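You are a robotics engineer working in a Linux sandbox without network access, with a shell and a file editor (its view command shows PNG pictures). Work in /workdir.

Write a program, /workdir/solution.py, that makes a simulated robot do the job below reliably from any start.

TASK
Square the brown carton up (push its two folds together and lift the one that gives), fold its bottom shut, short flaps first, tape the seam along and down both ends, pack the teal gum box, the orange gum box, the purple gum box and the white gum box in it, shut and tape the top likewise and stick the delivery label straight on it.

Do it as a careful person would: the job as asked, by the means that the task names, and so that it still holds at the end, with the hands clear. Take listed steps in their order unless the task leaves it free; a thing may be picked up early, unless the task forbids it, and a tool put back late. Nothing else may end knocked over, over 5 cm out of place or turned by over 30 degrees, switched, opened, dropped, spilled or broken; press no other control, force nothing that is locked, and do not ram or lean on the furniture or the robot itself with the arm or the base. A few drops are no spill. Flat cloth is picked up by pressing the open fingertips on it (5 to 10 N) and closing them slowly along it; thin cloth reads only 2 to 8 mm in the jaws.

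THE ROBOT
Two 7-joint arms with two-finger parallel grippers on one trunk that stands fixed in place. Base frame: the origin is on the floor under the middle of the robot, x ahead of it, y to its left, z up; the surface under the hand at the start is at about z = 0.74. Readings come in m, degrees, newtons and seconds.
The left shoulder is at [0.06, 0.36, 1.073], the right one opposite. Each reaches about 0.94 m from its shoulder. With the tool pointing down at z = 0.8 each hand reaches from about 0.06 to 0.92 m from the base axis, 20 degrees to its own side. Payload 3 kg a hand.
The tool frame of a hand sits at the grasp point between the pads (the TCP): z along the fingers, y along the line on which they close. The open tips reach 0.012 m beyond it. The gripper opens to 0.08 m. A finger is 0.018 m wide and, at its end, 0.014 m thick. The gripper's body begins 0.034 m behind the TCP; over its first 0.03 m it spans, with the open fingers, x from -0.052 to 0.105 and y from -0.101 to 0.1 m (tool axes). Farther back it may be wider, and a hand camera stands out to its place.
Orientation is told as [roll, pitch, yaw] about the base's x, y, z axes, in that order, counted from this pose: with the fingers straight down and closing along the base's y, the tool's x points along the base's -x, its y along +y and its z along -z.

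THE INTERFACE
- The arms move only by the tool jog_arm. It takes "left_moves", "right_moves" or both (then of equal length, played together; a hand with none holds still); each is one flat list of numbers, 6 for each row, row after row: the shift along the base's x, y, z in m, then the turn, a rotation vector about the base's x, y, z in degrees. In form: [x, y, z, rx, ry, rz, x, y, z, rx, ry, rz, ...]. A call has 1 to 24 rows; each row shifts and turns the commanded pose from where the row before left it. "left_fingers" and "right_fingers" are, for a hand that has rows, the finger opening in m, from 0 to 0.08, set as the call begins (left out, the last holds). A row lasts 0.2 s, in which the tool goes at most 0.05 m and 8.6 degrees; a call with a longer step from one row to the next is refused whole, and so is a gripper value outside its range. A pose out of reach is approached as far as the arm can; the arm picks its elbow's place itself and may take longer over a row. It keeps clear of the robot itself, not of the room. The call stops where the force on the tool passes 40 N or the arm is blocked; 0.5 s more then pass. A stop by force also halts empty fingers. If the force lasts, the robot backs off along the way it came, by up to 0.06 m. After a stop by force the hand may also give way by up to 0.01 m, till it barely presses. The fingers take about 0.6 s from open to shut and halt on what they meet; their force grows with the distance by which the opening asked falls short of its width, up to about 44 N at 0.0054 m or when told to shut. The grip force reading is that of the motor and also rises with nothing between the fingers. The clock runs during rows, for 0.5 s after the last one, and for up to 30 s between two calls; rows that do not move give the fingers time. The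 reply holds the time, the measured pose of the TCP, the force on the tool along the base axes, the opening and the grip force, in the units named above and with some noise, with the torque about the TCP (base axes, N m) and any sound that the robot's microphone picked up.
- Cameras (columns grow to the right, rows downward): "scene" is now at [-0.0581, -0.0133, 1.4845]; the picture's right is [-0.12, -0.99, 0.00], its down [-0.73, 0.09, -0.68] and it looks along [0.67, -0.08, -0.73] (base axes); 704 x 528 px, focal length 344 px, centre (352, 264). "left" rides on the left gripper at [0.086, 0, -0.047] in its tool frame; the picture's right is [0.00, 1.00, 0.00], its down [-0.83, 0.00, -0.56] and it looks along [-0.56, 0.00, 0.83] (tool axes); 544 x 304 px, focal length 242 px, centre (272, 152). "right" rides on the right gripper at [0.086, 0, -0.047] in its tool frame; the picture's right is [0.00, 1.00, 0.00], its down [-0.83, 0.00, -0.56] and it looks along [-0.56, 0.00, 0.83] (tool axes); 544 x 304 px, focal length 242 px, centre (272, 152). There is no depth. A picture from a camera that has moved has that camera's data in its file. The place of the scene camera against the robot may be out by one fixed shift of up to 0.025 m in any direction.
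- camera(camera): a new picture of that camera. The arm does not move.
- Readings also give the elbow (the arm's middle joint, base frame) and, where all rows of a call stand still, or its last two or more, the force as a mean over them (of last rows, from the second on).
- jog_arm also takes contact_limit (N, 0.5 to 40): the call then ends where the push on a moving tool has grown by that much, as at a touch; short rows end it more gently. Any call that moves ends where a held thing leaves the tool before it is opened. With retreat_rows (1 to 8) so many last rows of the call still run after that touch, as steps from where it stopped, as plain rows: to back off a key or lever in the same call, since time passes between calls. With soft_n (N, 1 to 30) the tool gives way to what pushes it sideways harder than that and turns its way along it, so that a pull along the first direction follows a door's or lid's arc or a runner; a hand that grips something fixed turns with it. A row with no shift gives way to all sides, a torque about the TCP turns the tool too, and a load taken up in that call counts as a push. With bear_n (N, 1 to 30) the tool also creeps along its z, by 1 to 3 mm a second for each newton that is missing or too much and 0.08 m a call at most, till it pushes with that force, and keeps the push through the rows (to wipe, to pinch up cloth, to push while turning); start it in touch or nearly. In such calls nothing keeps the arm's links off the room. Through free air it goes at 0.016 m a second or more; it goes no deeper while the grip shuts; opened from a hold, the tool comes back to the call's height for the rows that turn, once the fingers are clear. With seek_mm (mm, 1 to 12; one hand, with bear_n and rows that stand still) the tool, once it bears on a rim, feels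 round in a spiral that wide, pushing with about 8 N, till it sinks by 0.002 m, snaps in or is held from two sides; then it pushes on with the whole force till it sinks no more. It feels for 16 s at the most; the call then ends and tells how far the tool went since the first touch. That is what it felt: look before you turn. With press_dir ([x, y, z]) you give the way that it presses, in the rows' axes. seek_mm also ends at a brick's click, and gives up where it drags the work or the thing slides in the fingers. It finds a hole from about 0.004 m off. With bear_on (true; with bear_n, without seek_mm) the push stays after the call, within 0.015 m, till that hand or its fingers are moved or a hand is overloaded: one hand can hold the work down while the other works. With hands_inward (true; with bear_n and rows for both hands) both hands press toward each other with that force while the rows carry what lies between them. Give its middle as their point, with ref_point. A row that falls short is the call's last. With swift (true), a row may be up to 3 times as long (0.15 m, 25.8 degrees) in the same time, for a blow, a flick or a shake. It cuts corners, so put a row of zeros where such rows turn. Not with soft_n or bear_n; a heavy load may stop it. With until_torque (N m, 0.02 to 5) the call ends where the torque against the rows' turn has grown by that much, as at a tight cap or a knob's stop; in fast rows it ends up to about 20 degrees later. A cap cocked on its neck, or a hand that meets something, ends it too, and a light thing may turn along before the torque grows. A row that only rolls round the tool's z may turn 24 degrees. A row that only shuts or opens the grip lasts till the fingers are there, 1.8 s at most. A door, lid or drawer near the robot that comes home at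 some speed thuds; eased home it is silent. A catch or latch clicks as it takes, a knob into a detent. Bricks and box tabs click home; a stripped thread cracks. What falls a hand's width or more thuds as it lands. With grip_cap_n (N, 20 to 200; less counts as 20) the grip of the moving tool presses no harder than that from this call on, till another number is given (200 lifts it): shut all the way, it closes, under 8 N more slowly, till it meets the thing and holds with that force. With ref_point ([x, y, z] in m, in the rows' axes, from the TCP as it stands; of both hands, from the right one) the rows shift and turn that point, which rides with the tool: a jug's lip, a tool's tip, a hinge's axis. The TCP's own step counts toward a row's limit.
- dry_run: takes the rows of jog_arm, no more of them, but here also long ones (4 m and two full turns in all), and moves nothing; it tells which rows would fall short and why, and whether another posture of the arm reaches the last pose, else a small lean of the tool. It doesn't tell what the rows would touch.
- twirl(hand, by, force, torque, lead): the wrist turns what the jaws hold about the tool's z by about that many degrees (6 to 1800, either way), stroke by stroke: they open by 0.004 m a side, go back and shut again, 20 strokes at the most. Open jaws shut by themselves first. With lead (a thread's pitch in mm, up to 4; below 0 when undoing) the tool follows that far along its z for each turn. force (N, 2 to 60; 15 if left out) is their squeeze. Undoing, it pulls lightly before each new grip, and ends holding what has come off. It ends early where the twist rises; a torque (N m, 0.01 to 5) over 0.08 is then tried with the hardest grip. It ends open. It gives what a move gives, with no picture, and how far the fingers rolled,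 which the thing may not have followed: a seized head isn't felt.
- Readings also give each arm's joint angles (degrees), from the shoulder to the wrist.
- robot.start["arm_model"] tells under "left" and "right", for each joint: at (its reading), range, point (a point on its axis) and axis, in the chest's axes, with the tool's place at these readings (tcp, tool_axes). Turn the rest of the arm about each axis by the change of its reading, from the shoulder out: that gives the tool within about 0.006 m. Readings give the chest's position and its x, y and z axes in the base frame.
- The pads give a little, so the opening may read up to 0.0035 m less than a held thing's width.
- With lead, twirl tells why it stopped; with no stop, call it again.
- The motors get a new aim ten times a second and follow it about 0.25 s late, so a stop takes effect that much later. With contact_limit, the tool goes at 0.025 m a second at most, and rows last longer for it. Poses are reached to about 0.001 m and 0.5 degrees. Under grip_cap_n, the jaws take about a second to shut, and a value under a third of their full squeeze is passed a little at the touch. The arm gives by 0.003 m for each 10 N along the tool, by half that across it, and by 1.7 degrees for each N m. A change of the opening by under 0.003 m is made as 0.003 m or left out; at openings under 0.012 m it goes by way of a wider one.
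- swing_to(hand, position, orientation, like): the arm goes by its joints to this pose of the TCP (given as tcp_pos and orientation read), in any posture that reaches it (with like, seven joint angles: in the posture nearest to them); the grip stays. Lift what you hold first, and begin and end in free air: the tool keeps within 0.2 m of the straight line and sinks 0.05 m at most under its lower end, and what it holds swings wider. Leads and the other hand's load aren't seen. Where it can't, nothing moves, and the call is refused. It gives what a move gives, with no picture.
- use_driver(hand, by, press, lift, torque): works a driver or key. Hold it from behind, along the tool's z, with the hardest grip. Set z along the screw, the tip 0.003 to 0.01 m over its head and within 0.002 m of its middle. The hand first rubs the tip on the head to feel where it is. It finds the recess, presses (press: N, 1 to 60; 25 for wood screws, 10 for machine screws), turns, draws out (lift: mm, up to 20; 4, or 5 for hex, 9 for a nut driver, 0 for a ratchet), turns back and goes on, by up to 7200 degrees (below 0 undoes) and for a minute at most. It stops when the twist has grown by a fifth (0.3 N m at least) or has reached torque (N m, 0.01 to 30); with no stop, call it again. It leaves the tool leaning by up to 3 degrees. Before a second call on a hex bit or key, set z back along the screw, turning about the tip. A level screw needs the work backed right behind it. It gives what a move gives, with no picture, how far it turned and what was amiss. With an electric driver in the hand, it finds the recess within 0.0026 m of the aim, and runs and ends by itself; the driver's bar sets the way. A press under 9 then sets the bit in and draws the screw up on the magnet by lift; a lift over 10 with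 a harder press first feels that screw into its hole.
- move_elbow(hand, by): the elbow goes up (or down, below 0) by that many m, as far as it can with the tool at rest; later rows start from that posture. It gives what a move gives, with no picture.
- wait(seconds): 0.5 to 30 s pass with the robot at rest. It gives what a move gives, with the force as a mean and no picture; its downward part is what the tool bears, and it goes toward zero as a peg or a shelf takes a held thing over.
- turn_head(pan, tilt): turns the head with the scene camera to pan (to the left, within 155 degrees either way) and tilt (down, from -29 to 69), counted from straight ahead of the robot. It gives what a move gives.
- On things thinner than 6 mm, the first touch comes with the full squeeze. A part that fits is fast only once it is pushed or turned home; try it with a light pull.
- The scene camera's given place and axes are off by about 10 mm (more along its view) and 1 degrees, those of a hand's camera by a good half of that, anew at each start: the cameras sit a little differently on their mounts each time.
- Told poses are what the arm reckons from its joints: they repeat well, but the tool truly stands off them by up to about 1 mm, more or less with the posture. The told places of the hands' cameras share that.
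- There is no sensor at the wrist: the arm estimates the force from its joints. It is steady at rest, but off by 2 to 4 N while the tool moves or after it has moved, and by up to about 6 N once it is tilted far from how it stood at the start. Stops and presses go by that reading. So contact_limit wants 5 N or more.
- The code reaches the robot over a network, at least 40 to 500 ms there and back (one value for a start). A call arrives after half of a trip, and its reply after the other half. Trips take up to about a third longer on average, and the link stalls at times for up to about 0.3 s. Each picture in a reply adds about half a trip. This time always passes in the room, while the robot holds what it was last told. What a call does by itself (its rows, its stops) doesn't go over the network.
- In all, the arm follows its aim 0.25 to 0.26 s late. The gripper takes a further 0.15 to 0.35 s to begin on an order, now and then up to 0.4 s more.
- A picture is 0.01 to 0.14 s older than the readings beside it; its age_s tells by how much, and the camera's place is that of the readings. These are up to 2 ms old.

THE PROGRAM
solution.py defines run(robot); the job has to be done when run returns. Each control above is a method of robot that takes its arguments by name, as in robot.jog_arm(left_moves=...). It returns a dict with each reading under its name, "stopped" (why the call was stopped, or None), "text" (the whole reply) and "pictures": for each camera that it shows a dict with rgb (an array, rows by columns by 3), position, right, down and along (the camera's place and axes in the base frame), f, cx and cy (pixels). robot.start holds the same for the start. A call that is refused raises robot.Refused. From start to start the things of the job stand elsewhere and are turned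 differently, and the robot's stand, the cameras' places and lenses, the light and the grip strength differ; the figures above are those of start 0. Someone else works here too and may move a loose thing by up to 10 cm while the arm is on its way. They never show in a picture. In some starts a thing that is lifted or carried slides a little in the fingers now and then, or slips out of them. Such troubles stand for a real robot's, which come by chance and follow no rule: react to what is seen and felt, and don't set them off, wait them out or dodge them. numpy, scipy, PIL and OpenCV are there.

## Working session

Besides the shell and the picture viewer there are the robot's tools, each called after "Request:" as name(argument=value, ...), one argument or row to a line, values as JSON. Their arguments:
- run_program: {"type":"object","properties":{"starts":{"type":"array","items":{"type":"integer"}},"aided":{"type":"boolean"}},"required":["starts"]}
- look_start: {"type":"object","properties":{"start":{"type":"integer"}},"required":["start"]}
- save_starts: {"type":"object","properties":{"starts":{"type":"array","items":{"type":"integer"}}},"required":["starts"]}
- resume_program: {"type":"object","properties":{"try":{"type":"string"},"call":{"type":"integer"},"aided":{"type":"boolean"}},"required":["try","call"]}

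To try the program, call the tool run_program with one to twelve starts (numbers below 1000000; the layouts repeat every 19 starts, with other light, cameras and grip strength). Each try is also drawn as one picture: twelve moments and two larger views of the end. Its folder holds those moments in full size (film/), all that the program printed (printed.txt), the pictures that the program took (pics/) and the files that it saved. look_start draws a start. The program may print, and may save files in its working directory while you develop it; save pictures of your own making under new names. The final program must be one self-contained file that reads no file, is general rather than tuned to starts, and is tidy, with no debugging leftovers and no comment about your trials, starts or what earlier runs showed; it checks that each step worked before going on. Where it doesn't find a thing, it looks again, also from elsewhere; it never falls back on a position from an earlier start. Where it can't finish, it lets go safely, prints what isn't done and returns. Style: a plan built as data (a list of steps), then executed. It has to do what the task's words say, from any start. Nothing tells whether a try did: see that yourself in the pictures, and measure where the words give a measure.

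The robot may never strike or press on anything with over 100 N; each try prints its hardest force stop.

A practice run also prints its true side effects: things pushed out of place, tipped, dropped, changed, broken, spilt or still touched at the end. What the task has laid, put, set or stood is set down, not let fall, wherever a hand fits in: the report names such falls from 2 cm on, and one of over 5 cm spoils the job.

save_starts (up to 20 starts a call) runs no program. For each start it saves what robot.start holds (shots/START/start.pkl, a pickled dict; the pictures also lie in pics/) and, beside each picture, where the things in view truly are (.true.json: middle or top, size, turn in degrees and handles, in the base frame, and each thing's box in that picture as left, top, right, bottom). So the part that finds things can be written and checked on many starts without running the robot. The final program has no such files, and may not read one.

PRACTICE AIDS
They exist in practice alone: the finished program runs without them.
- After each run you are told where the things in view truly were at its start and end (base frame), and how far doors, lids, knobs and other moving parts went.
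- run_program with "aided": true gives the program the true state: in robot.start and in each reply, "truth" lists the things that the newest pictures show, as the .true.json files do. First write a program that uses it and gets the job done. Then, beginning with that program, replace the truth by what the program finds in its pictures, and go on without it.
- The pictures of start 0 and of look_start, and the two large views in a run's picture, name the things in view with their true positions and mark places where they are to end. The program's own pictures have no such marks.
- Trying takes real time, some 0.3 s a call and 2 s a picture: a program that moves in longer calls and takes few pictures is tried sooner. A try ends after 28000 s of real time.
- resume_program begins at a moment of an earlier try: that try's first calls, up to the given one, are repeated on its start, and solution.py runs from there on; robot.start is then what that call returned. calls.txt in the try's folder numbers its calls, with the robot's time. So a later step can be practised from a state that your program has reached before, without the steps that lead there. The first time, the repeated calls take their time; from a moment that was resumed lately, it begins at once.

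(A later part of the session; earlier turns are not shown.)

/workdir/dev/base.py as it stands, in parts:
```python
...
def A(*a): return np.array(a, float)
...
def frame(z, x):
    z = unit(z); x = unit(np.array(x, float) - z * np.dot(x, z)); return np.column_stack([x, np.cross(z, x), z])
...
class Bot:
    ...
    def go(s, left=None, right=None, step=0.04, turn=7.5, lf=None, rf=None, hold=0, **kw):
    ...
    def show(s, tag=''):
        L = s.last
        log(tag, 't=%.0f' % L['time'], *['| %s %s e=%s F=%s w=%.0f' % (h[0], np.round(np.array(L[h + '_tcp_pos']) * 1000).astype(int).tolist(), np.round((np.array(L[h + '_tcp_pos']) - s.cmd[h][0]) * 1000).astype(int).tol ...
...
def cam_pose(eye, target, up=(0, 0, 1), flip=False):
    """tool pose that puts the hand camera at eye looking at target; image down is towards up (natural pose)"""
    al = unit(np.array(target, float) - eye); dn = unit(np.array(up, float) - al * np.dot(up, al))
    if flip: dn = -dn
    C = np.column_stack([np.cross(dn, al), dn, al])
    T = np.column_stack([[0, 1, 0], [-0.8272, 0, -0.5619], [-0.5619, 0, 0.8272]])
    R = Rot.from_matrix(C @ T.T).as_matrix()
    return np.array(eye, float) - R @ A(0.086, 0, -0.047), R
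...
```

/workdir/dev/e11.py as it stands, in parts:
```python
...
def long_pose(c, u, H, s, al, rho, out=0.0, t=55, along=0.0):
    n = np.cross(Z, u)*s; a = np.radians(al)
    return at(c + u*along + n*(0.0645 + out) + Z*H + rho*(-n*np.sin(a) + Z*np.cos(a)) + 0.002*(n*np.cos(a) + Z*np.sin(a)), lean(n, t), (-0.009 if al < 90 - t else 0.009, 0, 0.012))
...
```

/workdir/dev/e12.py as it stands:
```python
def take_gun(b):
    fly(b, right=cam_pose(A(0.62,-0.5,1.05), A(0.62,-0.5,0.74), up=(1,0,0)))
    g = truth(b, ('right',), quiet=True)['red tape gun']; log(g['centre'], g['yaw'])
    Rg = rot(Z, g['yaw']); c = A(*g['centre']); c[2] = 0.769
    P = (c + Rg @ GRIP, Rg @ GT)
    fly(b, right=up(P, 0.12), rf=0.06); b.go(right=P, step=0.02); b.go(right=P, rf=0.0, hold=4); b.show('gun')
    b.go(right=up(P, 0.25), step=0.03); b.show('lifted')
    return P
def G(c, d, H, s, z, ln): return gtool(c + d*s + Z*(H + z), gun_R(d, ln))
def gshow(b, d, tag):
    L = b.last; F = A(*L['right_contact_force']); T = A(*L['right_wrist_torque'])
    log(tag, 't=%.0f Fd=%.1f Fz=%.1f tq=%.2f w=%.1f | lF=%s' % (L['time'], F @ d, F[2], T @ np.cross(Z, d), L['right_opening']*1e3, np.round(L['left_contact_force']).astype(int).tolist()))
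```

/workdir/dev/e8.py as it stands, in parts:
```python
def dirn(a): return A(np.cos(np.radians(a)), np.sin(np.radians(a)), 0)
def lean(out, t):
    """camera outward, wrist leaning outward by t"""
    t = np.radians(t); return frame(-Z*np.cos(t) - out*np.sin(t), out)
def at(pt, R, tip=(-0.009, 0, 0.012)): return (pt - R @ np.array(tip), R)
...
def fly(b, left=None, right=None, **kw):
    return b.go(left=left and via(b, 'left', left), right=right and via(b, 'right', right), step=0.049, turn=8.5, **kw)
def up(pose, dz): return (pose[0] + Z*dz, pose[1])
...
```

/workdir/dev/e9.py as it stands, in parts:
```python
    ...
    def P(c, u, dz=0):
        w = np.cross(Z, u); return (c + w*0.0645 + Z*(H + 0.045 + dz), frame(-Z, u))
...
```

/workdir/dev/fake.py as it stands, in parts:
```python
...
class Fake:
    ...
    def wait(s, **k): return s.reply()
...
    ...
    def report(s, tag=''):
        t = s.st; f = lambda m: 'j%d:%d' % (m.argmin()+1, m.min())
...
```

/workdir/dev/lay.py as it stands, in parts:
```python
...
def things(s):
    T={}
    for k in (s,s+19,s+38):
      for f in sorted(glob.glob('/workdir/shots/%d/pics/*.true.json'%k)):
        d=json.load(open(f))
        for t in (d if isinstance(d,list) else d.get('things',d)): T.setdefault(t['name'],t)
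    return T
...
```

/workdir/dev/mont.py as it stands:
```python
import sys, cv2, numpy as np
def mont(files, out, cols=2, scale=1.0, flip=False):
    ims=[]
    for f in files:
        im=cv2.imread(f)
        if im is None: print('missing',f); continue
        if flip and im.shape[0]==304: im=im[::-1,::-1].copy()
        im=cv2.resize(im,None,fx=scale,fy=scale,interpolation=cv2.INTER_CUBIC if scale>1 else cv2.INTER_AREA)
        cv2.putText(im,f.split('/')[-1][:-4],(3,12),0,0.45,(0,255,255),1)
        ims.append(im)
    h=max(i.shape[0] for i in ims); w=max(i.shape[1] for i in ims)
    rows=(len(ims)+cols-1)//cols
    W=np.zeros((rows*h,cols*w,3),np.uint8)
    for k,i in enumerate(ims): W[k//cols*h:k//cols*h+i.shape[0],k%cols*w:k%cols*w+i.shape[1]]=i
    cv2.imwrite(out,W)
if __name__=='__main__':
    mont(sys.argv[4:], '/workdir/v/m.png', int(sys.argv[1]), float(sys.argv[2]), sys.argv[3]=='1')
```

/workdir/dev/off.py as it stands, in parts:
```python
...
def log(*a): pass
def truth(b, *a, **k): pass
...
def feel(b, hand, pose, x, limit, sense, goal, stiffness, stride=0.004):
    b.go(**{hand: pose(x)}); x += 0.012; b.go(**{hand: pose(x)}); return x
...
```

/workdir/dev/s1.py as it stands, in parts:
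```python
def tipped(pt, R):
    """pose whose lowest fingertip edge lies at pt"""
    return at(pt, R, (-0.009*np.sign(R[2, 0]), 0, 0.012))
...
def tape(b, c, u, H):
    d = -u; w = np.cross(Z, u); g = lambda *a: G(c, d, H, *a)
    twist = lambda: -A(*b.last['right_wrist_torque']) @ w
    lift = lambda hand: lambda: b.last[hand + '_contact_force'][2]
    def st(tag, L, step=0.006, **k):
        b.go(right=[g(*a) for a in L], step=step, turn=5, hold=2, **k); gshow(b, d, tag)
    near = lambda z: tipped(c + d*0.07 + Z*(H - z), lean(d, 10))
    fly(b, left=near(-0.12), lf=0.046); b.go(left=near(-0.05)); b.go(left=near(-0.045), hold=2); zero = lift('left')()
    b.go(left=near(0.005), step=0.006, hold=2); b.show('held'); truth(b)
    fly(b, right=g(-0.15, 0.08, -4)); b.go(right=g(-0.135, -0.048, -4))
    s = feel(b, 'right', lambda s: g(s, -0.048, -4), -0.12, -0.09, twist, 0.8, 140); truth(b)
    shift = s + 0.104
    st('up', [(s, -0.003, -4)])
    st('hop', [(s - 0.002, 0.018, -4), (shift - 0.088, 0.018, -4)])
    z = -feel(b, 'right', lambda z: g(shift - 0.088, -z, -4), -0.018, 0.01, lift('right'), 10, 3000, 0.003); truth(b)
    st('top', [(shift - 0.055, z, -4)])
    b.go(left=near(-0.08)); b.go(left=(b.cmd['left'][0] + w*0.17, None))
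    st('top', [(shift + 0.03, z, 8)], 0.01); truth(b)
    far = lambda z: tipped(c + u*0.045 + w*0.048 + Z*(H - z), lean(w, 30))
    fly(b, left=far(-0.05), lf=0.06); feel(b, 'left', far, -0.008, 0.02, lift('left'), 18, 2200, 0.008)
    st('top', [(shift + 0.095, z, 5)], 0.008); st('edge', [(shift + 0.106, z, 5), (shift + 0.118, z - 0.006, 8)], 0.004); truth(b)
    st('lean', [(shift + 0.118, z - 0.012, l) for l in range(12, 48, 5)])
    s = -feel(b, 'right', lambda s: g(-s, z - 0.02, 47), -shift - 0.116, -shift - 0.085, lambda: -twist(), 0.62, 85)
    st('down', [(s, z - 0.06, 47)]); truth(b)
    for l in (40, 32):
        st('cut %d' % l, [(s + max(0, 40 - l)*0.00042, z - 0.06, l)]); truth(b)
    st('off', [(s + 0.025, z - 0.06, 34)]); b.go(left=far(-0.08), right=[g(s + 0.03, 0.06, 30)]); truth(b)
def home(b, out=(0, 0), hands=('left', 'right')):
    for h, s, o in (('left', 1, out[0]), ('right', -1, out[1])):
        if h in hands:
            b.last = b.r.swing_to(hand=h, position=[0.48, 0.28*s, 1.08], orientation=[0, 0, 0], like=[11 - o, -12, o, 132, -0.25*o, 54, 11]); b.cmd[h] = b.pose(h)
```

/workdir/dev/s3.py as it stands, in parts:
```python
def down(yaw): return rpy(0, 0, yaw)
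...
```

```bash
cd /workdir/dev; cat > s5.py <<'E'
def short_pose2(c, u, H, s, al, rho, out=0.0, t=12):
    w = np.cross(Z, u); n = u*s; a = np.radians(al); t = np.radians(t)
    R = frame(-Z*np.cos(t) - n*np.sin(t), w*s); inward = -np.sign(R[:, 1] @ n)
    pt = c + n*(0.097 + out) + Z*(H - 0.004) + rho*(-n*np.sin(a) + Z*np.cos(a)) + 0.002*(n*np.cos(a) + Z*np.sin(a))
    return at(pt, R, (0, inward*(0.054 if al < 78 else 0.040), 0.012))
def close_top(b, c, u, H=0.098):
    w = np.cross(Z, u); P = lambda *a: short_pose2(c, u, H, *a)
    both = lambda L: dict(left=[P(1, *a) for a in L], right=[P(-1, *a) for a in L])
    fly(b, left=up(P(1, 0, 0.045, 0.02), 0.06), right=up(P(-1, 0, 0.045, 0.02), 0.06), lf=0.08, rf=0.08)
    b.go(**both([(0, 0.045, 0.02)])); b.show('short')
    b.go(**both([(0, 0.045), (15, 0.045), (30, 0.044), (45, 0.042), (60, 0.040), (75, 0.038), (90, 0.024), (100, 0.025)]), step=0.008, hold=2); b.show('in'); truth(b); b.r.wait(seconds=6)
    b.go(**both([(90, 0.024), (60, 0.04), (40, 0.045)]), step=0.008); b.go(left=up(b.cmd['left'], 0.08), right=up(b.cmd['right'], 0.08)); truth(b, name='short')
    Q = lambda s, al, rho, out=0.0: long_pose(c, u, H, s, al, rho, out, t=np.interp(al, (-75, 0), (65, 40)))
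    hold = lambda z: at(c + w*0.04 + Z*(H - z), lean(w, 5), (0, 0, 0.012))
    fly(b, right=up(Q(-1, -75, 0.045, 0.05), 0.12), rf=0.06); fly(b, left=hold(-0.1)); b.show('over')
    b.go(left=hold(-0.045), right=Q(-1, -75, 0.045, 0.05)); b.go(right=Q(-1, -75, 0.045)); b.show('under')
    b.go(left=hold(0.006), step=0.008, hold=2); b.show('held'); truth(b, ('scene', 'left'), 'held')
    G = [(-60, 0.045), (-45, 0.045), (-30, 0.045), (-15, 0.045), (0, 0.045), (15, 0.045), (30, 0.044), (45, 0.042), (60, 0.03), (75, 0.028), (90, 0.028)]
    for L in (G[:5], G[5:7], G[7:9], G[9:]): b.go(right=[Q(-1, *a) for a in L], step=0.008, hold=2); b.show('flap2 %d' % L[-1][0]); truth(b, ('scene',), 'flap2_%d' % L[-1][0])
    b.go(left=hold(-0.1)); fly(b, left=up(Q(1, -75, 0.045, 0.05), 0.12), lf=0.06); b.go(left=Q(1, -75, 0.045, 0.05)); b.go(left=Q(1, -75, 0.045)); b.show('beside1'); truth(b)
    for L in (G[:5], G[5:7], G[7:9], G[9:]): b.go(left=[Q(1, *a) for a in L], step=0.008, hold=2); b.show('flap1 %d' % L[-1][0]); truth(b, ('scene',), 'flap1_%d' % L[-1][0])
    b.r.wait(seconds=7)
    B = [(75, 0.028), (60, 0.03), (40, 0.04, 0.01)]
    b.go(left=[Q(1, *a) for a in B], right=[Q(-1, *a) for a in B], step=0.008)
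    b.go(left=up(b.cmd['left'], 0.1), right=up(b.cmd['right'], 0.1)); b.show('off'); return truth(b, ('scene', 'left', 'right'), 'closed')
E
cat > r25.py <<'E'
def run(robot):
    b = Bot(robot); c = A(0.5335, 0, 0.74); u = dirn(4.4)
    close_top(b, c, u); home(b)
E
cat base.py e8.py e9.py e11.py e12.py s1.py s2.py s3.py s4.py s5.py r25.py > ../solution.py; cat off.py t5.py; cat L
```

```text
import sys
for f in ('base','e8','e9','e11','e12','s1','s2'): exec(open(f+'.py').read())
from fake import *
def log(*a): pass
def truth(b, *a, **k): pass
def gshow(*a): pass
def feel(b, hand, pose, x, limit, sense, goal, stiffness, stride=0.004):
    b.go(**{hand: pose(x)}); x += 0.012; b.go(**{hand: pose(x)}); return x
Bot.show = lambda s, tag='': None
exec(open('off.py').read()); exec(open('s3.py').read()); exec(open('s4.py').read())
c = A(0.53,0, 0.74); u = dirn(5); r = Fake(); b = Bot(r)
home(b); r.reset(); spread(b, c, u); r.report('spread')
home(b); r.reset(); close_top(b, c, u); r.report('short')
#!/bin/bash
cd /workdir/runs; d=$(ls -d * | sort -n | tail -1); echo $d $(date +%T); cat $d/log.txt | sed -E 's/ (bbf|btf|fbf|ftf|lbf|ltf|rbf|rtf)=-?0\.[0-9]//g; s/ i\[[^N]*None//; s/ (lw|rw|bw)=(8[6-9]|9[0-3])\.[0-9]//g; s/ (lbf|rbf)=9[01]\.[0-9]//g; s/ tilt 90//; s/, /,/g'
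```

Request:
resume_program(
  try="035_start12",
  call=264,
  aided=true,
)

```text
start 12: the program ran to its end; ended at 567 s after 44 calls; force stops 0; side effects: none; picture: runs/036_start12/film.png
truly, at the start (base frame, m): brown carton middle [0.502, -0.188, 0.742], turned -103.0 degrees; teal gum box middle [0.551, 0.181, 0.758], turned -148.0 degrees; brown carton inside top [0.462, -0.178, 0.806], turned -103.0 degrees; orange gum box middle [0.712, -0.143, 0.758], turned 179.0 degrees; purple gum box middle [0.425, 0.114, 0.758], turned -144.0 degrees; white gum box middle [0.624, 0.057, 0.758], turned -74.0 degrees; delivery label middle [0.799, 0.067, 0.815], turned -87.0 degrees; brown carton front top flap middle [0.58, -0.206, 0.742], turned to 0.0 degrees (shut 90.0, open 0.0); brown carton left top flap middle [0.584, -0.174, 0.748], turned to 0.0 degrees (shut 90.0, open 0.0); brown carton back top flap middle [0.552, -0.328, 0.75], turned to 0.0 degrees (shut 90.0, open 0.0); brown carton left wall middle [0.51, -0.156, 0.748], turned to 2.0 degrees (shut 90.0, open 0.0); brown carton back wall middle [0.474, -0.309, 0.75], turned to 178.0 degrees (shut 90.0, open 0.0); brown carton left bottom flap middle [0.436, -0.139, 0.748], turned to 0.0 degrees (shut 90.0, open 0.0); brown carton front bottom flap middle [0.425, -0.17, 0.742], turned to 0.0 degrees (shut 90.0, open 0.0); brown carton back bottom flap middle [0.396, -0.291, 0.75], turned to 0.0 degrees (shut 90.0, open 0.0); white lead middle [0.591, 0.28, 0.743]
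truly, at the end (base frame, m): brown carton middle [0.52, 0.064, 0.79], turned 5.0 degrees; teal gum box middle [0.487, -0.004, 0.801], turned 95.0 degrees; purple gum box middle [0.573, 0.004, 0.801], turned -85.0 degrees; delivery label middle [0.799, 0.067, 0.815], turned -87.0 degrees; brown carton front top flap middle [0.522, 0.042, 0.862], turned to 41.9 degrees (shut 90.0, open 0.0); brown carton back top flap middle [0.536, -0.043, 0.862], turned to 40.7 degrees (shut 90.0, open 0.0); white lead middle [0.591, 0.28, 0.743]; brown carton back wall middle [0.537, -0.064, 0.79], turned to 93.1 degrees (shut 90.0, open 0.0); brown carton left top flap middle [0.464, -0.004, 0.835], turned to 88.2 degrees (shut 90.0, open 0.0); brown carton right top flap middle [0.593, 0.004, 0.835], turned to 88.2 degrees (shut 90.0, open 0.0); brown carton left wall middle [0.432, -0.009, 0.79], turned to 86.9 degrees (shut 90.0, open 0.0); white plug middle [0.709, 0.328, 0.746], turned -90.0 degrees; white plug middle [0.709, 0.232, 0.746], turned -90.0 degrees; green plug middle [0.709, 0.392, 0.746], turned -90.0 degrees; red tape gun middle [0.669, -0.521, 0.769], turned 24.0 degrees
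truly, parts that move: brown carton front top flap turns from 90 (shut) to 0 (open) degrees: 0 at the start, -97.7 to 83.5 on the way, 41.9 at the end; brown carton left top flap turns from 90 (shut) to 0 (open) degrees: 0 at the start, 0 to 92.9 on the way, 88.2 at the end; brown carton back top flap turns from 90 (shut) to 0 (open) degrees: 0 at the start, -98.5 to 81.8 on the way, 40.7 at the end; brown carton left wall turns from 90 (shut) to 0 (open) degrees: 2 at the start, 2 to 86.9 on the way, 86.9 at the end; brown carton back wall turns from 90 (shut) to 0 (open) degrees: 178 at the start, 93.1 to 178 on the way, 93.1 at the end; brown carton left bottom flap turns from 90 (shut) to 0 (open) degrees: 0 at the start, 0 to 90 on the way, 89.7 at the end; brown carton front bottom flap turns from 90 (shut) to 0 (open) degrees: 0 at the start, 0 to 90.3 on the way, 90.2 at the end; brown carton back bottom flap turns from 90 (shut) to 0 (open) degrees: 0 at the start, 0 to 90 on the way, 90 at the end
```

```bash
cd /workdir; dev/L; d=runs/036_start12; python3 dev/mont.py 3 0.8 0 $d/short_scene.png $d/held_scene.png $d/flap2_90_scene.png $d/flap1_90_scene.png $d/closed_scene.png $d/closed_left.png
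```

```text
036_start12 14:58:18
short t=500 | l [707,12,880] e=[-1,-1,0] F=[1,0,0] w=80 | r [359,-14,880] e=[0,-1,1] F=[-2,2,1] w=80
in t=504 | l [646,7,838] e=[-1,-2,3] F=[-2,0,6] w=80 | r [422,-8,839] e=[2,1,4] F=[0,1,6] w=80
   T  C[0.526,0.064,0.79] yaw 4.0 btf=-56.9 ftf=-56.5 lbf=89.9 ltf=90.8 rbf=89.9 rtf=92.4
   T short C[0.526,0.064,0.79] yaw 4.0 btf=-56.8 ftf=-56.5 lbf=89.8 ltf=53.0 rtf=54.0
over t=519 | l [529,41,949] e=[-1,0,-1] F=[0,0,0] w=80 | r [548,-174,966] e=[1,-1,1] F=[-1,0,0] w=60
under t=521 | l [529,40,895] e=[-1,-1,0] F=[-1,-1,1] w=80 | r [543,-124,846] e=[0,-1,1] F=[0,-2,1] w=60
held t=524 | l [531,40,846] e=[0,-1,2] F=[1,1,5] w=80 | r [543,-124,846] e=[0,-1,2] F=[0,-2,1] w=60
   T held C[0.519,0.064,0.79] yaw 6.0 bbf=90.0 btf=-56.8 ftf=-56.4 lbf=89.8 ltf=92.5 rbf=89.8 rtf=92.9
flap2 0 t=527 | l [530,41,846] e=[0,0,2] F=[0,2,6] w=80 | r [541,-82,888] e=[1,-1,2] F=[0,-4,-1] w=60
   T flap2_0 C[0.519,0.064,0.79] yaw 6.0 bbf=90.0 btf=-3.6 ftf=-56.4 lbf=89.8 ltf=92.6 rbf=89.8 rtf=93.1
flap2 30 t=529 | l [530,40,846] e=[0,-1,2] F=[0,1,6] w=80 | r [539,-59,883] e=[1,-1,2] F=[0,-3,4] w=60
   T flap2_30 C[0.519,0.064,0.79] yaw 6.0 bbf=90.0 btf=26.5 ftf=-56.4 lbf=89.8 ltf=92.6 rbf=89.8 rtf=93.1
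flap2 60 t=531 | l [531,41,846] e=[0,0,2] F=[1,4,5] w=80 | r [537,-43,871] e=[1,-3,2] F=[-3,-10,5] w=60
   T flap2_60 C[0.519,0.066,0.79] yaw 5.0 bbf=90.0 btf=50.4 ftf=-56.4 lbf=89.8 ltf=92.9 rtf=93.3
flap2 90 t=533 | l [531,41,846] e=[0,0,2] F=[2,3,5] w=80 | r [537,-38,860] e=[0,0,5] F=[-3,-3,11] w=60
   T flap2_90 C[0.519,0.066,0.79] yaw 5.0 bbf=90.0 btf=79.2 ftf=-56.4 lbf=89.8 ltf=92.8 rtf=93.2
beside1 t=539 | l [524,122,844] e=[0,-1,0] F=[1,1,1] w=60 | r [537,-38,859] e=[1,0,4] F=[-2,-1,9] w=60
   T  C[0.519,0.066,0.79] yaw 5.0 bbf=90.0 btf=80.4 ftf=-56.4 lbf=89.7 ltf=88.4 rbf=89.7 rtf=89.3
flap1 0 t=543 | l [527,81,886] e=[0,0,-1] F=[1,3,-2] w=60 | r [537,-38,859] e=[1,-1,4] F=[-3,-3,9] w=60
   T flap1_0 C[0.519,0.065,0.791] yaw 5.0 bbf=90.0 btf=80.8 ftf=2.4 lbf=89.7 ltf=88.4 rbf=89.7 rtf=89.4
flap1 30 t=545 | l [529,60,881] e=[0,1,0] F=[1,3,1] w=60 | r [537,-38,859] e=[1,-1,4] F=[-2,-3,9] w=60
   T flap1_30 C[0.519,0.066,0.79] yaw 5.0 bbf=90.0 btf=80.9 ftf=31.2 lbf=89.7 ltf=88.5 rtf=89.4
flap1 60 t=547 | l [531,43,871] e=[0,3,1] F=[1,9,4] w=60 | r [538,-39,859] e=[1,-2,4] F=[-2,-5,8] w=60
   T flap1_60 C[0.52,0.064,0.79] yaw 5.0 bbf=90.0 btf=81.7 ftf=55.0 lbf=89.7 ltf=88.6 rtf=89.4
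flap1 90 t=548 | l [532,38,859] e=[1,0,4] F=[0,2,8] w=60 | r [538,-39,859] e=[1,-2,4] F=[-2,-4,7] w=60
   T flap1_90 C[0.52,0.064,0.79] yaw 5.0 bbf=90.0 btf=81.8 ftf=82.1 lbf=89.7 ltf=89.4 rtf=89.4
off t=559 | l [528,64,973] e=[0,-1,-1] F=[1,0,1] w=60 | r [539,-66,974] e=[0,-1,0] F=[-2,-2,-2] w=60
   T closed C[0.52,0.064,0.79] yaw 5.0 bbf=90.0 btf=40.7 cl[0.925,-0.25,0.873] yaw -90.0 tilt 0 ftf=41.9 lbf=89.7 ltf=88.2 rtf=88.2
```

View /workdir/v/m.png

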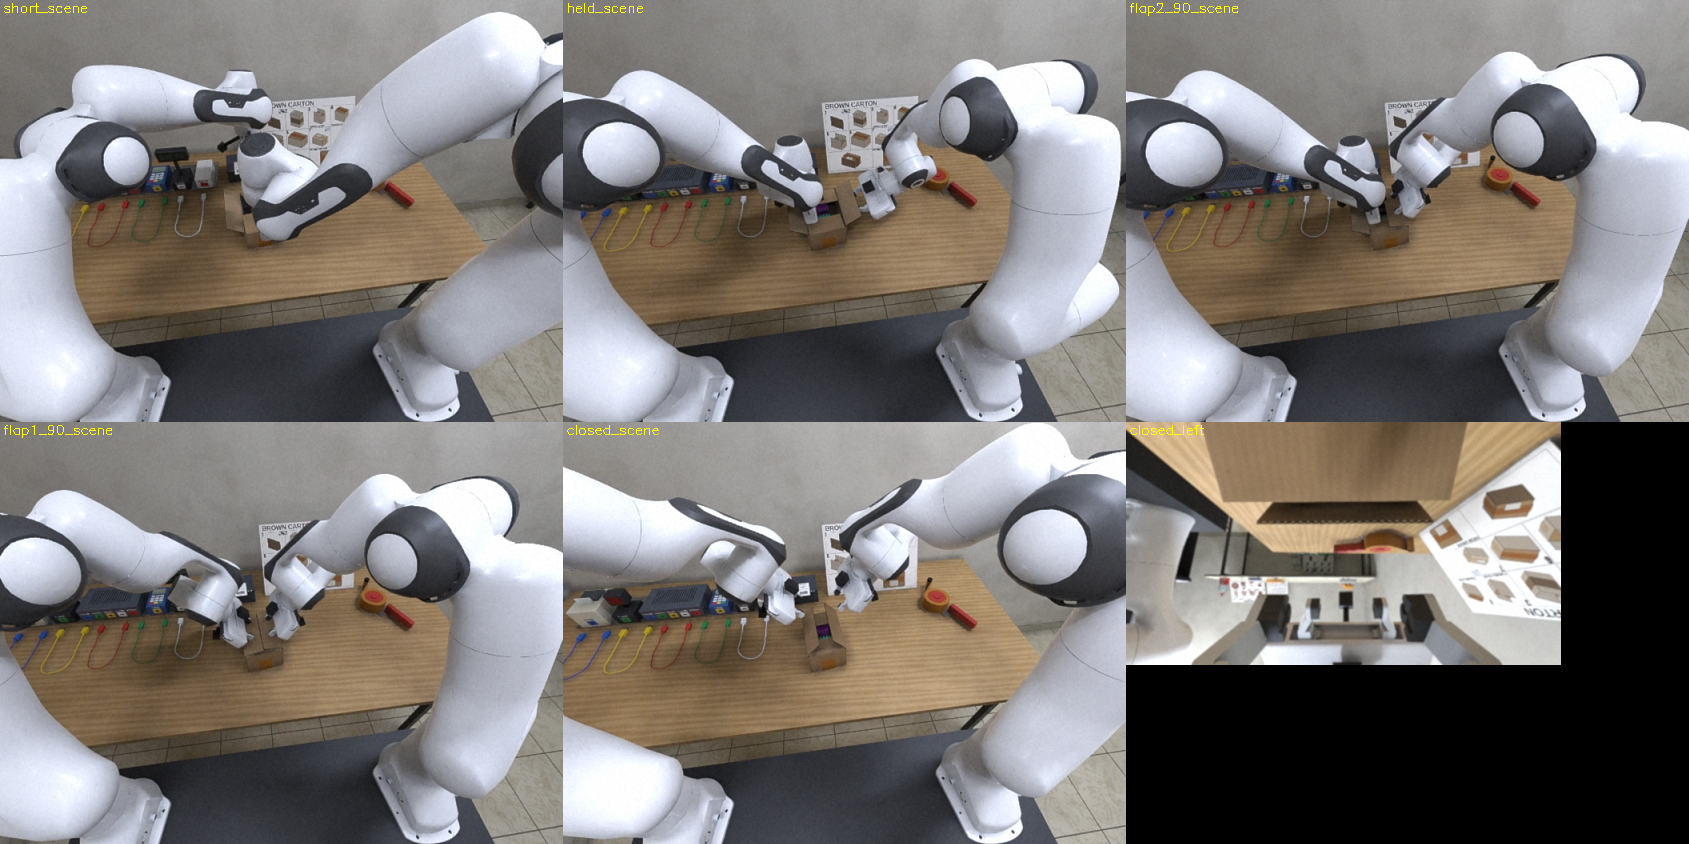

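```bash
cd /workdir; tail -3 runs/036_start12/calls.txt | cut -c1-150
cd dev; sed -i 's/fly(b, left=near(-0.12), lf=0.046)/fly(b, left=near(-0.12), lf=0.058)/; s/b.go(left=near(-0.05)); b.go(left=near(-0.045), hold=2)/b.go(left=near(-0.06)); b.go(left=near(-0.055), hold=2)/' s1.py
cat > r26.py <<'E'
def run(robot):
    b = Bot(robot); c = A(0.5285, 0, 0.74); u = dirn(5); w = np.cross(Z, u)
    P = take_gun(b)
    tape(b, c, u, 0.100)
    fly(b, right=up(P, 0.25)); b.go(right=up(P, 0.02)); b.go(right=P, step=0.005, hold=2); b.go(right=P, rf=0.06, hold=3); b.go(right=up(P, 0.2)); home(b)
    fly(b, right=(A(0.45, -0.42, 1.1), down(0)))
    fly(b, left=cam_pose(c + Z*0.36 - u*0.03, c + Z*0.1, up=u)); truth(b, ('left',), 'top')
    fly(b, left=cam_pose(c + Z*0.2 - u*0.27, c + Z*0.07 - u*0.1, up=Z, flip=True)); truth(b, ('left',), 'near')
    fly(b, left=cam_pose(c + Z*0.3 + u*0.22+w*0.08, c + Z*0.07 + u*0.1, up=w, flip=False)); truth(b, ('left',), 'far')
    fly(b, left=cam_pose(A(0.72, 0.067, 1.0), A(0.79, 0.067, 0.815), up=(1, 0, 0))); truth(b, ('left',), 'label')
    home(b)
E
cat base.py e8.py e9.py e11.py e12.py s1.py s2.py s3.py s4.py s5.py r26.py > ../solution.py
```

```text
306 559.4 s camera
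307 563.1 s swing_to
308 566.8 s swing_to
```

Request:
resume_program(
  try="036_start12",
  call=308,
  aided=true,
)

```text
start 12: the program ran to its end; ended at 707 s after 75 calls; force stops 0; side effects: none; picture: runs/037_start12/film.png
truly, at the start (base frame, m): brown carton middle [0.502, -0.188, 0.742], turned -103.0 degrees; teal gum box middle [0.551, 0.181, 0.758], turned -148.0 degrees; brown carton inside top [0.462, -0.178, 0.806], turned -103.0 degrees; orange gum box middle [0.712, -0.143, 0.758], turned 179.0 degrees; purple gum box middle [0.425, 0.114, 0.758], turned -144.0 degrees; white gum box middle [0.624, 0.057, 0.758], turned -74.0 degrees; delivery label middle [0.799, 0.067, 0.815], turned -87.0 degrees; brown carton front top flap middle [0.58, -0.206, 0.742], turned to 0.0 degrees (shut 90.0, open 0.0); brown carton left top flap middle [0.584, -0.174, 0.748], turned to 0.0 degrees (shut 90.0, open 0.0); brown carton back top flap middle [0.552, -0.328, 0.75], turned to 0.0 degrees (shut 90.0, open 0.0); brown carton left wall middle [0.51, -0.156, 0.748], turned to 2.0 degrees (shut 90.0, open 0.0); brown carton back wall middle [0.474, -0.309, 0.75], turned to 178.0 degrees (shut 90.0, open 0.0); brown carton left bottom flap middle [0.436, -0.139, 0.748], turned to 0.0 degrees (shut 90.0, open 0.0); brown carton front bottom flap middle [0.425, -0.17, 0.742], turned to 0.0 degrees (shut 90.0, open 0.0); brown carton back bottom flap middle [0.396, -0.291, 0.75], turned to 0.0 degrees (shut 90.0, open 0.0); white lead middle [0.591, 0.28, 0.743]
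truly, at the end (base frame, m): brown carton middle [0.52, 0.064, 0.79], turned 5.0 degrees; delivery label middle [0.799, 0.067, 0.815], turned -87.0 degrees; brown carton front top flap middle [0.523, 0.032, 0.838], turned to 90.3 degrees (shut 90.0, open 0.0); brown carton back top flap middle [0.535, -0.032, 0.838], turned to 90.2 degrees (shut 90.0, open 0.0); white lead middle [0.591, 0.28, 0.743]; brown carton back wall middle [0.538, -0.064, 0.79], turned to 93.1 degrees (shut 90.0, open 0.0); brown carton left top flap middle [0.464, -0.004, 0.834], turned to 90.0 degrees (shut 90.0, open 0.0); brown carton left wall middle [0.432, -0.008, 0.79], turned to 86.9 degrees (shut 90.0, open 0.0); white plug middle [0.709, 0.328, 0.746], turned -90.0 degrees; white plug middle [0.709, 0.232, 0.746], turned -90.0 degrees; green plug middle [0.709, 0.392, 0.746], turned -90.0 degrees; brown carton right wall middle [0.625, 0.008, 0.79], turned to 86.9 degrees (shut 90.0, open 0.0); red tape gun middle [0.67, -0.522, 0.769], turned 24.0 degrees
truly, parts that move: brown carton front top flap turns from 90 (shut) to 0 (open) degrees: 0 at the start, -56.5 to 90.4 on the way, 90.3 at the end; brown carton left top flap turns from 90 (shut) to 0 (open) degrees: 0 at the start, 0 to 92.9 on the way, 90 at the end; brown carton back top flap turns from 90 (shut) to 0 (open) degrees: 0 at the start, -56.9 to 90.4 on the way, 90.2 at the end; brown carton left wall turns from 90 (shut) to 0 (open) degrees: 2 at the start, 2 to 86.9 on the way, 86.9 at the end; brown carton back wall turns from 90 (shut) to 0 (open) degrees: 178 at the start, 93.1 to 178 on the way, 93.1 at the end; brown carton left bottom flap turns from 90 (shut) to 0 (open) degrees: 0 at the start, 0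 to 89.9 on the way, 89.7 at the end; brown carton front bottom flap turns from 90 (shut) to 0 (open) degrees: 0 at the start, 0 to 90.2 on the way, 90 at the end; brown carton back bottom flap turns from 90 (shut) to 0 (open) degrees: 0 at the start, 0 to 90 on the way, 90 at the end
```

```bash
cd /workdir; dev/L | cut -c1-160 | grep -v "^   T"; d=runs/037_start12; python3 dev/mont.py 2 1.6 0 $d/top_left.png $d/near_left.png $d/far_left.png $d/label_left.png
```

```text
037_start12 15:05:19
[0.669,-0.521,0.769] 24.0
gun t=576 | l [480,280,1080] e=[0,0,0] F=[0,-1,0] w=60 | r [635,-556,770] e=[0,0,0] F=[-2,1,1] w=22
lifted t=578 | l [480,280,1080] e=[0,0,0] F=[1,0,-1] w=60 | r [635,-556,1020] e=[0,0,1] F=[0,-1,-5] w=22
held t=588 | l [466,-7,853] e=[1,-1,5] F=[1,0,14] w=58 | r [635,-556,1020] e=[0,0,1] F=[-1,0,-4] w=22
up t=603 Fd=-5.3 Fz=-4.7 tq=0.86 w=22.0 | lF=[0,-1,14]
hop t=605 Fd=-2.2 Fz=-3.5 tq=-0.00 w=22.0 | lF=[0,-1,14]
top t=614 Fd=-3.3 Fz=5.0 tq=-0.19 w=22.0 | lF=[1,-1,13]
top t=620 Fd=-2.4 Fz=7.7 tq=0.05 w=22.0 | lF=[-1,-1,0]
top t=631 Fd=-3.7 Fz=6.6 tq=-0.04 w=22.0 | lF=[-3,2,18]
edge t=634 Fd=-1.9 Fz=-3.9 tq=0.02 w=22.0 | lF=[-3,2,19]
lean t=641 Fd=-0.1 Fz=-3.8 tq=-0.10 w=22.0 | lF=[-3,2,19]
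down t=650 Fd=3.6 Fz=-1.6 tq=-0.82 w=22.2 | lF=[-1,1,18]
cut 40 t=652 Fd=4.8 Fz=-4.4 tq=-0.54 w=22.2 | lF=[-1,1,18]
cut 32 t=654 Fd=6.2 Fz=-1.6 tq=-0.45 w=22.2 | lF=[-1,1,18]
off t=656 Fd=-2.5 Fz=-2.9 tq=0.01 w=22.0 | lF=[-1,1,18]
  ! left hand out of reach,approached as far as the arm can: row 15 (row 15: the arm is stretched; short by 0.004 m and 3.0 degrees)
```

View /workdir/v/m.png

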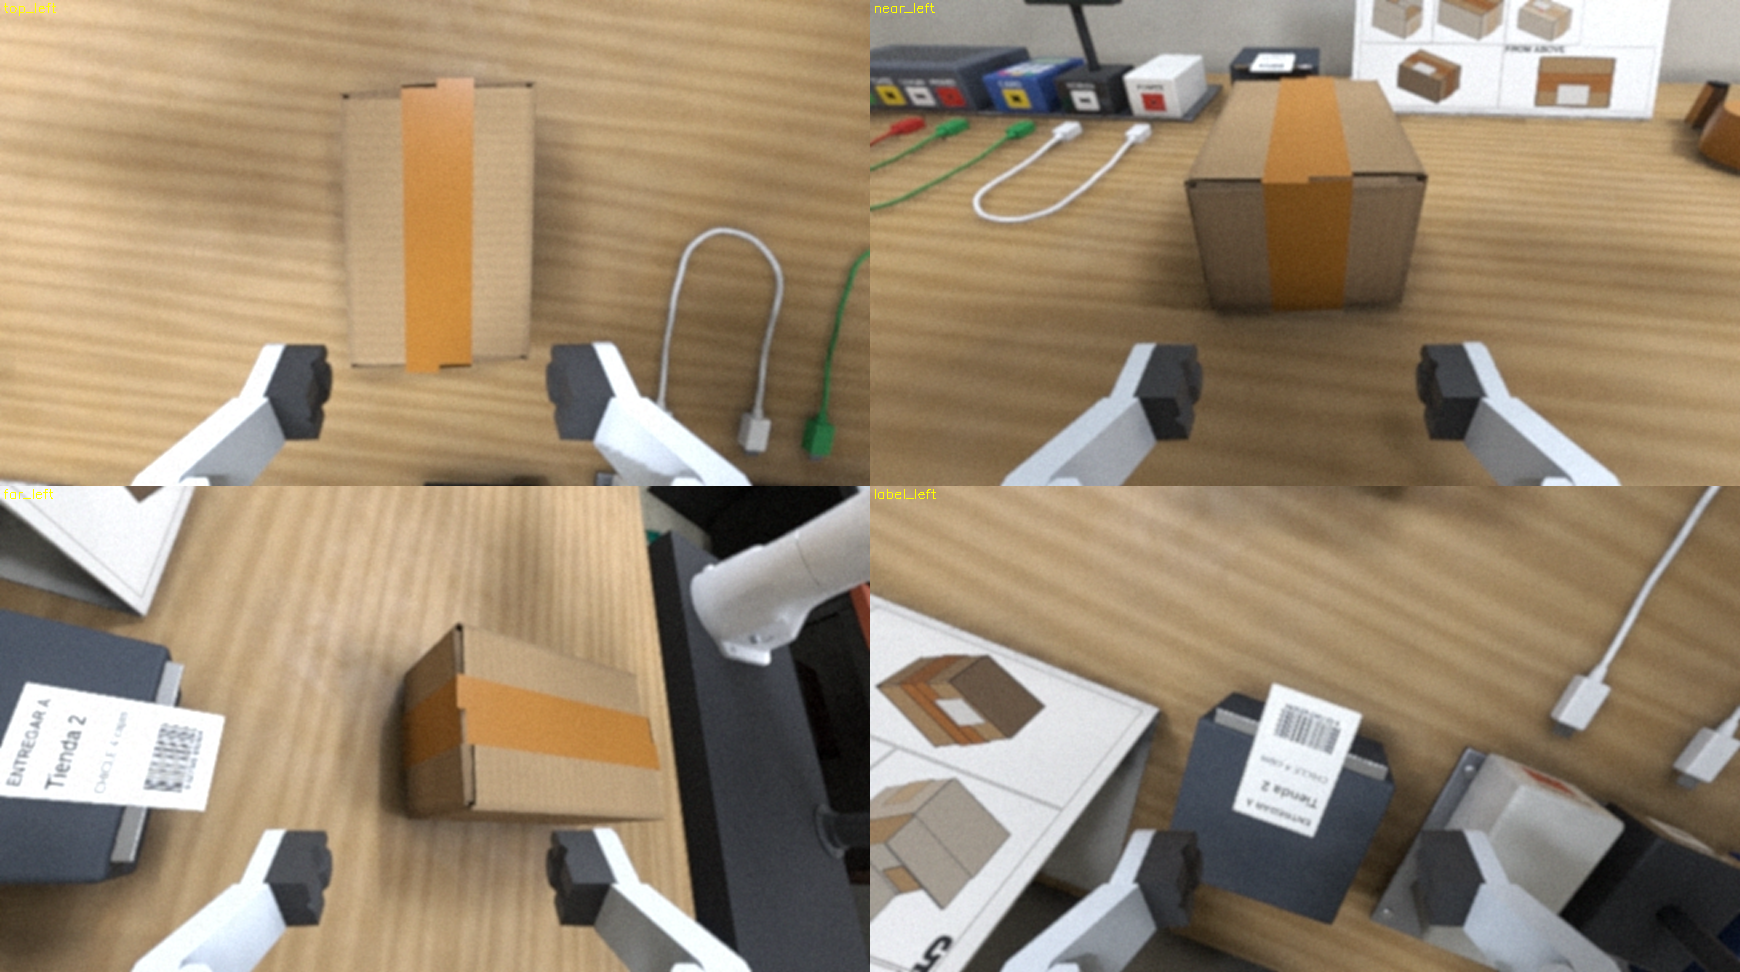

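```bash
cd /workdir
tail -1 runs/037_start12/calls.txt | cut -c1-100; cat dev/lay.py | head -40; cd dev; python3 - <<'E'
import json,glob,numpy as np
for s in range(19):
    T={}
    for f in glob.glob(f'/workdir/shots/{s}/pics/*.true.json'):
        J=json.load(open(f)); J=J if isinstance(J,list) else J.get('things',J)
        for t in J: T[t['name']]=t
    out=[]
    for n,t in T.items():
        if 'label' in n or 'card' in n or 'sheet' in n: out.append((n[:14],t.get('centre'),t.get('yaw')))
    print(s,out)
E
```

```text
383 706.7 s swing_to
import json,glob,numpy as np,cv2
def things(s):
    T={}
    for k in (s,s+19,s+38):
      for f in sorted(glob.glob('/workdir/shots/%d/pics/*.true.json'%k)):
        d=json.load(open(f))
        for t in (d if isinstance(d,list) else d.get('things',d)): T.setdefault(t['name'],t)
    return T
def rect(c,yaw,x,y):
    a=np.radians(yaw); R=np.array([[np.cos(a),-np.sin(a)],[np.sin(a),np.cos(a)]])
    return np.array([[x[0],y[0]],[x[1],y[0]],[x[1],y[1]],[x[0],y[1]]])@R.T+np.array(c[:2])
if __name__=='__main__':
  S=230; tiles=[]
  for s in range(20):
    im=np.full((int(.75*S),int(1.25*S),3),255,np.uint8); px=lambda P: np.int32(np.c_[(.5-P[:,1])*S,(1.0-P[:,0])*S])
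    if s<19:
      for n,t in things(s).items():
        if n=='brown carton':
            cv2.fillPoly(im,[px(rect(t['centre'],t['yaw'],(-.095,.22),(-.11,.11)))],(110,150,190)); cv2.fillPoly(im,[px(rect(t['centre'],t['yaw'],(-.095,-.08),(-.11,.11)))],(0,0,0))
        elif 'size' in t and 'centre' in t and 'inside' not in n:
            z=t['size']; col=(0,0,220) if 'gun' in n else (0,170,0) if 'gum' in n else (200,0,0) if 'label' in n else (120,120,120)
            cv2.polylines(im,[px(rect(t['centre'],t['yaw'],(-z[0]/2,z[0]/2),(-z[1]/2,z[1]/2)))],True,col,1)
      cv2.polylines(im,[px(rect((.53,0),5,(-.1,.1),(-.066,.066)))],True,(255,0,255),1)
      cv2.putText(im,str(s),(3,165),0,.5,(0,0,0),1); im[0]=im[:,0]=0
    tiles.append(im)
  cv2.imwrite('/workdir/v/m.png',np.vstack([np.hstack(tiles[i:i+5]) for i in range(0,20,5)]))
0 [('delivery label', [0.764, 0.11, 0.815], -96.0)]
1 [('delivery label', [0.881, 0.177, 0.815], -82.0)]
2 [('delivery label', [0.742, 0.001, 0.815], -86.0)]
3 [('delivery label', [0.763, 0.193, 0.815], -80.0)]
4 [('delivery label', [0.799, 0.151, 0.815], -91.0)]
5 [('delivery label', [0.875, 0.169, 0.815], -82.0)]
6 [('delivery label', [0.814, 0.112, 0.815], -88.0)]
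7 [('delivery label', [0.877, -0.003, 0.815], -89.0)]
8 [('delivery label', [0.668, 0.177, 0.815], -79.0), ('label feeder', [0.71, 0.185, 0.777], -79.0)]
9 [('delivery label', [0.89, 0.16, 0.815], -63.0)]
10 [('delivery label', [0.795, 0.062, 0.815], -86.0)]
11 [('delivery label', [0.859, 0.079, 0.815], -96.0)]
12 [('delivery label', [0.799, 0.067, 0.815], -87.0)]
13 [('delivery label', [0.757, 0.163, 0.815], -72.0)]
14 [('delivery label', [0.791, 0.141, 0.815], -92.0)]
15 [('delivery label', [0.758, 0.083, 0.815], -91.0)]
16 [('delivery label', [0.771, 0.043, 0.815], -91.0)]
17 [('delivery label', [0.798, 0.111, 0.815], -103.0)]
18 [('delivery label', [0.735, 0.013, 0.815], -83.0)]
```

```bash
cd /workdir/dev; cat fake.py | head -60; cat > s6.py <<'E'
def shove(b, c, ua, c1, ua1, H=0.1):
    P = lambda c, ua, z: (c + Z*(H + 0.012 + z), down(ua))
    fly(b, right=P(c, ua, 0.1), rf=0.08); b.go(right=P(c, ua, 0.02))
    z = -feel(b, 'right', lambda z: P(c, ua, -z), -0.008, 0.015, lambda: b.last['right_contact_force'][2], 12, 3000)
    b.go(right=[P(c + (c1 - c)*f, ua + (ua1 - ua)*f, z) for f in np.arange(1, 7)/6], step=0.015, turn=5, hold=2); b.show('dragged')
    b.go(right=P(c1, ua1, 0.2)); return truth(b, ('scene', 'right'))
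def flat_R(d, th, side=1):
    th = np.radians(th); return frame(d*np.cos(th) - Z*np.sin(th), np.cross(Z, d)*side)
def tip(pt, R, y=0.0): return at(pt, R, (0, y, 0.012))
def take_label(b, c, yaw, th=35, bite=0.014):
    d = dirn(yaw + 90); R = flat_R(d, th); upy = np.sign(R[2, 1]); spot = c - d*(0.04 - bite)
    P = lambda back, z, gap: tip(spot - d*back + Z*z, R, upy*gap/2)
    fly(b, left=P(0.05, 0.1, 0.02), lf=0.02); b.go(left=P(0.04, 0.008, 0.02), step=0.02); b.go(left=P(0, 0.008, 0.02), step=0.008, hold=2); b.show('round'); truth(b, ('right',), 'round')
    b.go(left=P(0, 0.0, 0.0), lf=0.0, step=0.003, hold=5); b.show('pinched'); truth(b, ('right',), 'pinched')
    for k, (back, z) in enumerate(((0.01, 0.005), (0.03, 0.015), (0.06, 0.03), (0.09, 0.05))):
        b.go(left=P(back, z, 0), step=0.005, hold=2); b.show('peel'); T = truth(b, ('right',), 'peel%d' % k, quiet=True); log(T.get('delivery label'))
E
cat > t7.py <<'E'
exec(open('off.py').read()); exec(open('s3.py').read()); exec(open('s6.py').read())
from lay import things
def truth(*a, **k): return {}
for s in (1,2,7,8,9,12,13,17,18):
    t = things(s)['delivery label']; r = Fake(); b = Bot(r); home(b); r.reset()
    take_label(b, A(*t['centre']), t['yaw']); r.report('take %d' % s)
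    if s in (9, 12):
      for ua in (-40,):
        u = dirn(ua); L = A(0.5,-0.14,0.74); r.reset()
        fly(b, left=tip(L - u*0.03 + Z*0.2, flat_R(u, 35))); b.go(left=tip(L - u*0.03 + Z*0.115, flat_R(u, 45))); r.report('lay')
        fly(b, right=tipped(L + u*0.03 + Z*0.2, lean(u, 20))); b.go(right=tipped(L + u*0.03 + Z*0.1, lean(u, 20))); r.report('press')
E
python3 t7.py
```

```text
import numpy as np, pickle
from kin import Arm
from scipy.spatial.transform import Rotation as Rot
from scipy.spatial.distance import cdist
R0 = np.diag([-1.0, 1.0, -1.0])
def boxpts(x, y, z, d=0.012):
    g = [np.linspace(a, b, max(2, int((b-a)/d)+1)) for a, b in (x, y, z)]
    P = np.stack(np.meshgrid(*g, indexing='ij'), -1).reshape(-1, 3)
    return P[(np.isclose(P, [x[0], y[0], z[0]]) | np.isclose(P, [x[1], y[1], z[1]])).any(1)]
th = np.linspace(0, 2*np.pi, 16, endpoint=False)
BODY = np.vstack([boxpts((-.02,.02),(-.1,.1),(-.1,-.034)), boxpts((-.052,-.03),(-.016,.016),(-.08,-.046)), boxpts((.075,.107),(-.016,.016),(-.083,-.05))] + [np.c_[.044*np.cos(th), .044*np.sin(th), 0*th - h] for h in (.11,.13,.15,.17)])
def capsule(P):
    return np.vstack([P[3] + (P[4]-P[3])*f for f in np.linspace(0, 1, 12)] + [P[4] + (P[6] + (P[6]-P[6])*0 - P[4])*0.0] )
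class Fake:
    class Refused(Exception): pass
    def __init__(s):
        s.a = {h: Arm(h) for h in ('left', 'right')}; s.cmd = {h: (a.tcp.copy(), a.R.copy()) for h, a in s.a.items()}; s.w = dict(left=.08, right=.08)
        s.start = s.reply(); s.obst = None; s.reset()
    def swing_to(s, hand, position, orientation, like):
        a = s.a[hand]; a.q = np.radians(like); s.cmd[hand] = (np.array(position), Rot.from_euler('xyz', orientation, degrees=True).as_matrix() @ R0); a.solve(*s.cmd[hand], 40, np.radians(like)); return s.reply()
    def wait(s, **k): return s.reply()
    def reset(s): s.st = dict(sl=999, sr=999, err=0, tab=9, aa=9, ob=9, ml=np.full(7, 999.), mr=np.full(7, 999.))
    def reply(s):
        r = dict(stopped=None, text='', time=0)
        for h, (p, R) in s.cmd.items():
            r[h+'_tcp_pos'] = p; r[h+'_orientation'] = Rot.from_matrix(R @ R0.T).as_euler('xyz', degrees=True); r[h+'_contact_force'] = np.zeros(3); r[h+'_opening'] = s.w[h]
            r[h+'_wrist_torque'] = np.zeros(3); r[h+'_joint angles'] = np.degrees(s.a[h].q); r[h+'_grasp_force'] = 0
        return r
    def check(s):
        pts = {}; sph = {}
        for h, a in s.a.items():
            p, R = s.cmd[h]; e = a.solve(p, R, 6); s.st['err'] = max(s.st['err'], e[0], e[1])
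            s.st['m'+h[0]] = np.minimum(s.st['m'+h[0]], np.degrees(np.minimum(a.q - a.lo, a.hi - a.q)))
            s.st['s'+h[0]] = min(s.st['s'+h[0]], np.degrees(a.q[5])); pts[h] = p + BODY @ R.T; P = a.P; top = p - R[:, 2]*0.207
            sph[h] = np.vstack([P[3] + (P[4]-P[3])*f for f in np.linspace(0, 1, 12)] + [top, top - R[:, 2]*0.03])
            s.st['tab'] = min(s.st['tab'], pts[h][:, 2].min() - .74, sph[h][:, 2].min() - .06 - .74)
            if s.obst: s.st['ob'] = min(s.st['ob'], s.obst(pts[h]).min(), s.obst(sph[h]).min() - .06)
        s.st['aa'] = min(s.st['aa'], cdist(pts['left'], pts['right']).min(), cdist(pts['left'], sph['right']).min()-.06, cdist(sph['left'], pts['right']).min()-.06, cdist(sph['left'], sph['right']).min()-.12)
    def jog_arm(s, left_moves=None, right_moves=None, left_fingers=None, right_fingers=None, **kw):
        mv = {h: np.reshape(m, (-1, 6)) for h, m in (('left', left_moves), ('right', right_moves)) if m is not None}
        for i in range(len(next(iter(mv.values())))):
            for h, m in mv.items():
                p, R = s.cmd[h]; s.cmd[h] = (p + m[i, :3], Rot.from_rotvec(m[i, 3:], degrees=True).as_matrix() @ R)
            if any(np.any(m[i]) for m in mv.values()): s.check()
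        return s.reply()
    def report(s, tag=''):
        t = s.st; f = lambda m: 'j%d:%d' % (m.argmin()+1, m.min())
        print('%-16s err %3.0f tab %4.0f arms %4.0f obst %4.0f | L %s j6 %d | R %s j6 %d' % (tag, t['err'], t['tab']*1e3, t['aa']*1e3, min(999, t['ob']*1e3), f(t['ml']), t['sl'], f(t['mr']), t['sr'])); s.reset()
def boxsdf(c, R, half):
    def f(P):
        q = np.abs((P - c) @ R) - half; return np.linalg.norm(np.maximum(q, 0), axis=1) + np.minimum(q.max(1), 0)
    return f
take 1           err   0 tab   19 arms  276 obst  999 | L j4:34 j6 8 | R j4:34 j6 61
take 2           err   0 tab   19 arms  113 obst  999 | L j4:31 j6 19 | R j4:34 j6 61
take 7           err   0 tab   19 arms  145 obst  999 | L j2:31 j6 14 | R j4:34 j6 61
take 8           err   0 tab   19 arms  258 obst  999 | L j4:23 j6 15 | R j4:34 j6 61
take 9           err   0 tab   19 arms  185 obst  999 | L j4:35 j6 31 | R j4:34 j6 61
lay              err   0 tab   77 arms   68 obst  999 | L j5:17 j6 10 | R j4:34 j6 61
press            err   0 tab   77 arms    5 obst  999 | L j5:25 j6 10 | R j4:34 j6 46
take 12          err   0 tab   19 arms  181 obst  999 | L j4:32 j6 14 | R j4:34 j6 61
lay              err   0 tab   77 arms   68 obst  999 | L j5:17 j6 9 | R j4:34 j6 61
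press            err   0 tab   77 arms    5 obst  999 | L j5:24 j6 9 | R j4:34 j6 46
take 13          err   0 tab   19 arms  203 obst  999 | L j4:31 j6 23 | R j4:34 j6 61
take 17          err  26 tab   19 arms  302 obst  999 | L j6:0 j6 -33 | R j4:34 j6 61
take 18          err   0 tab   19 arms  111 obst  999 | L j4:31 j6 21 | R j4:34 j6 61
```

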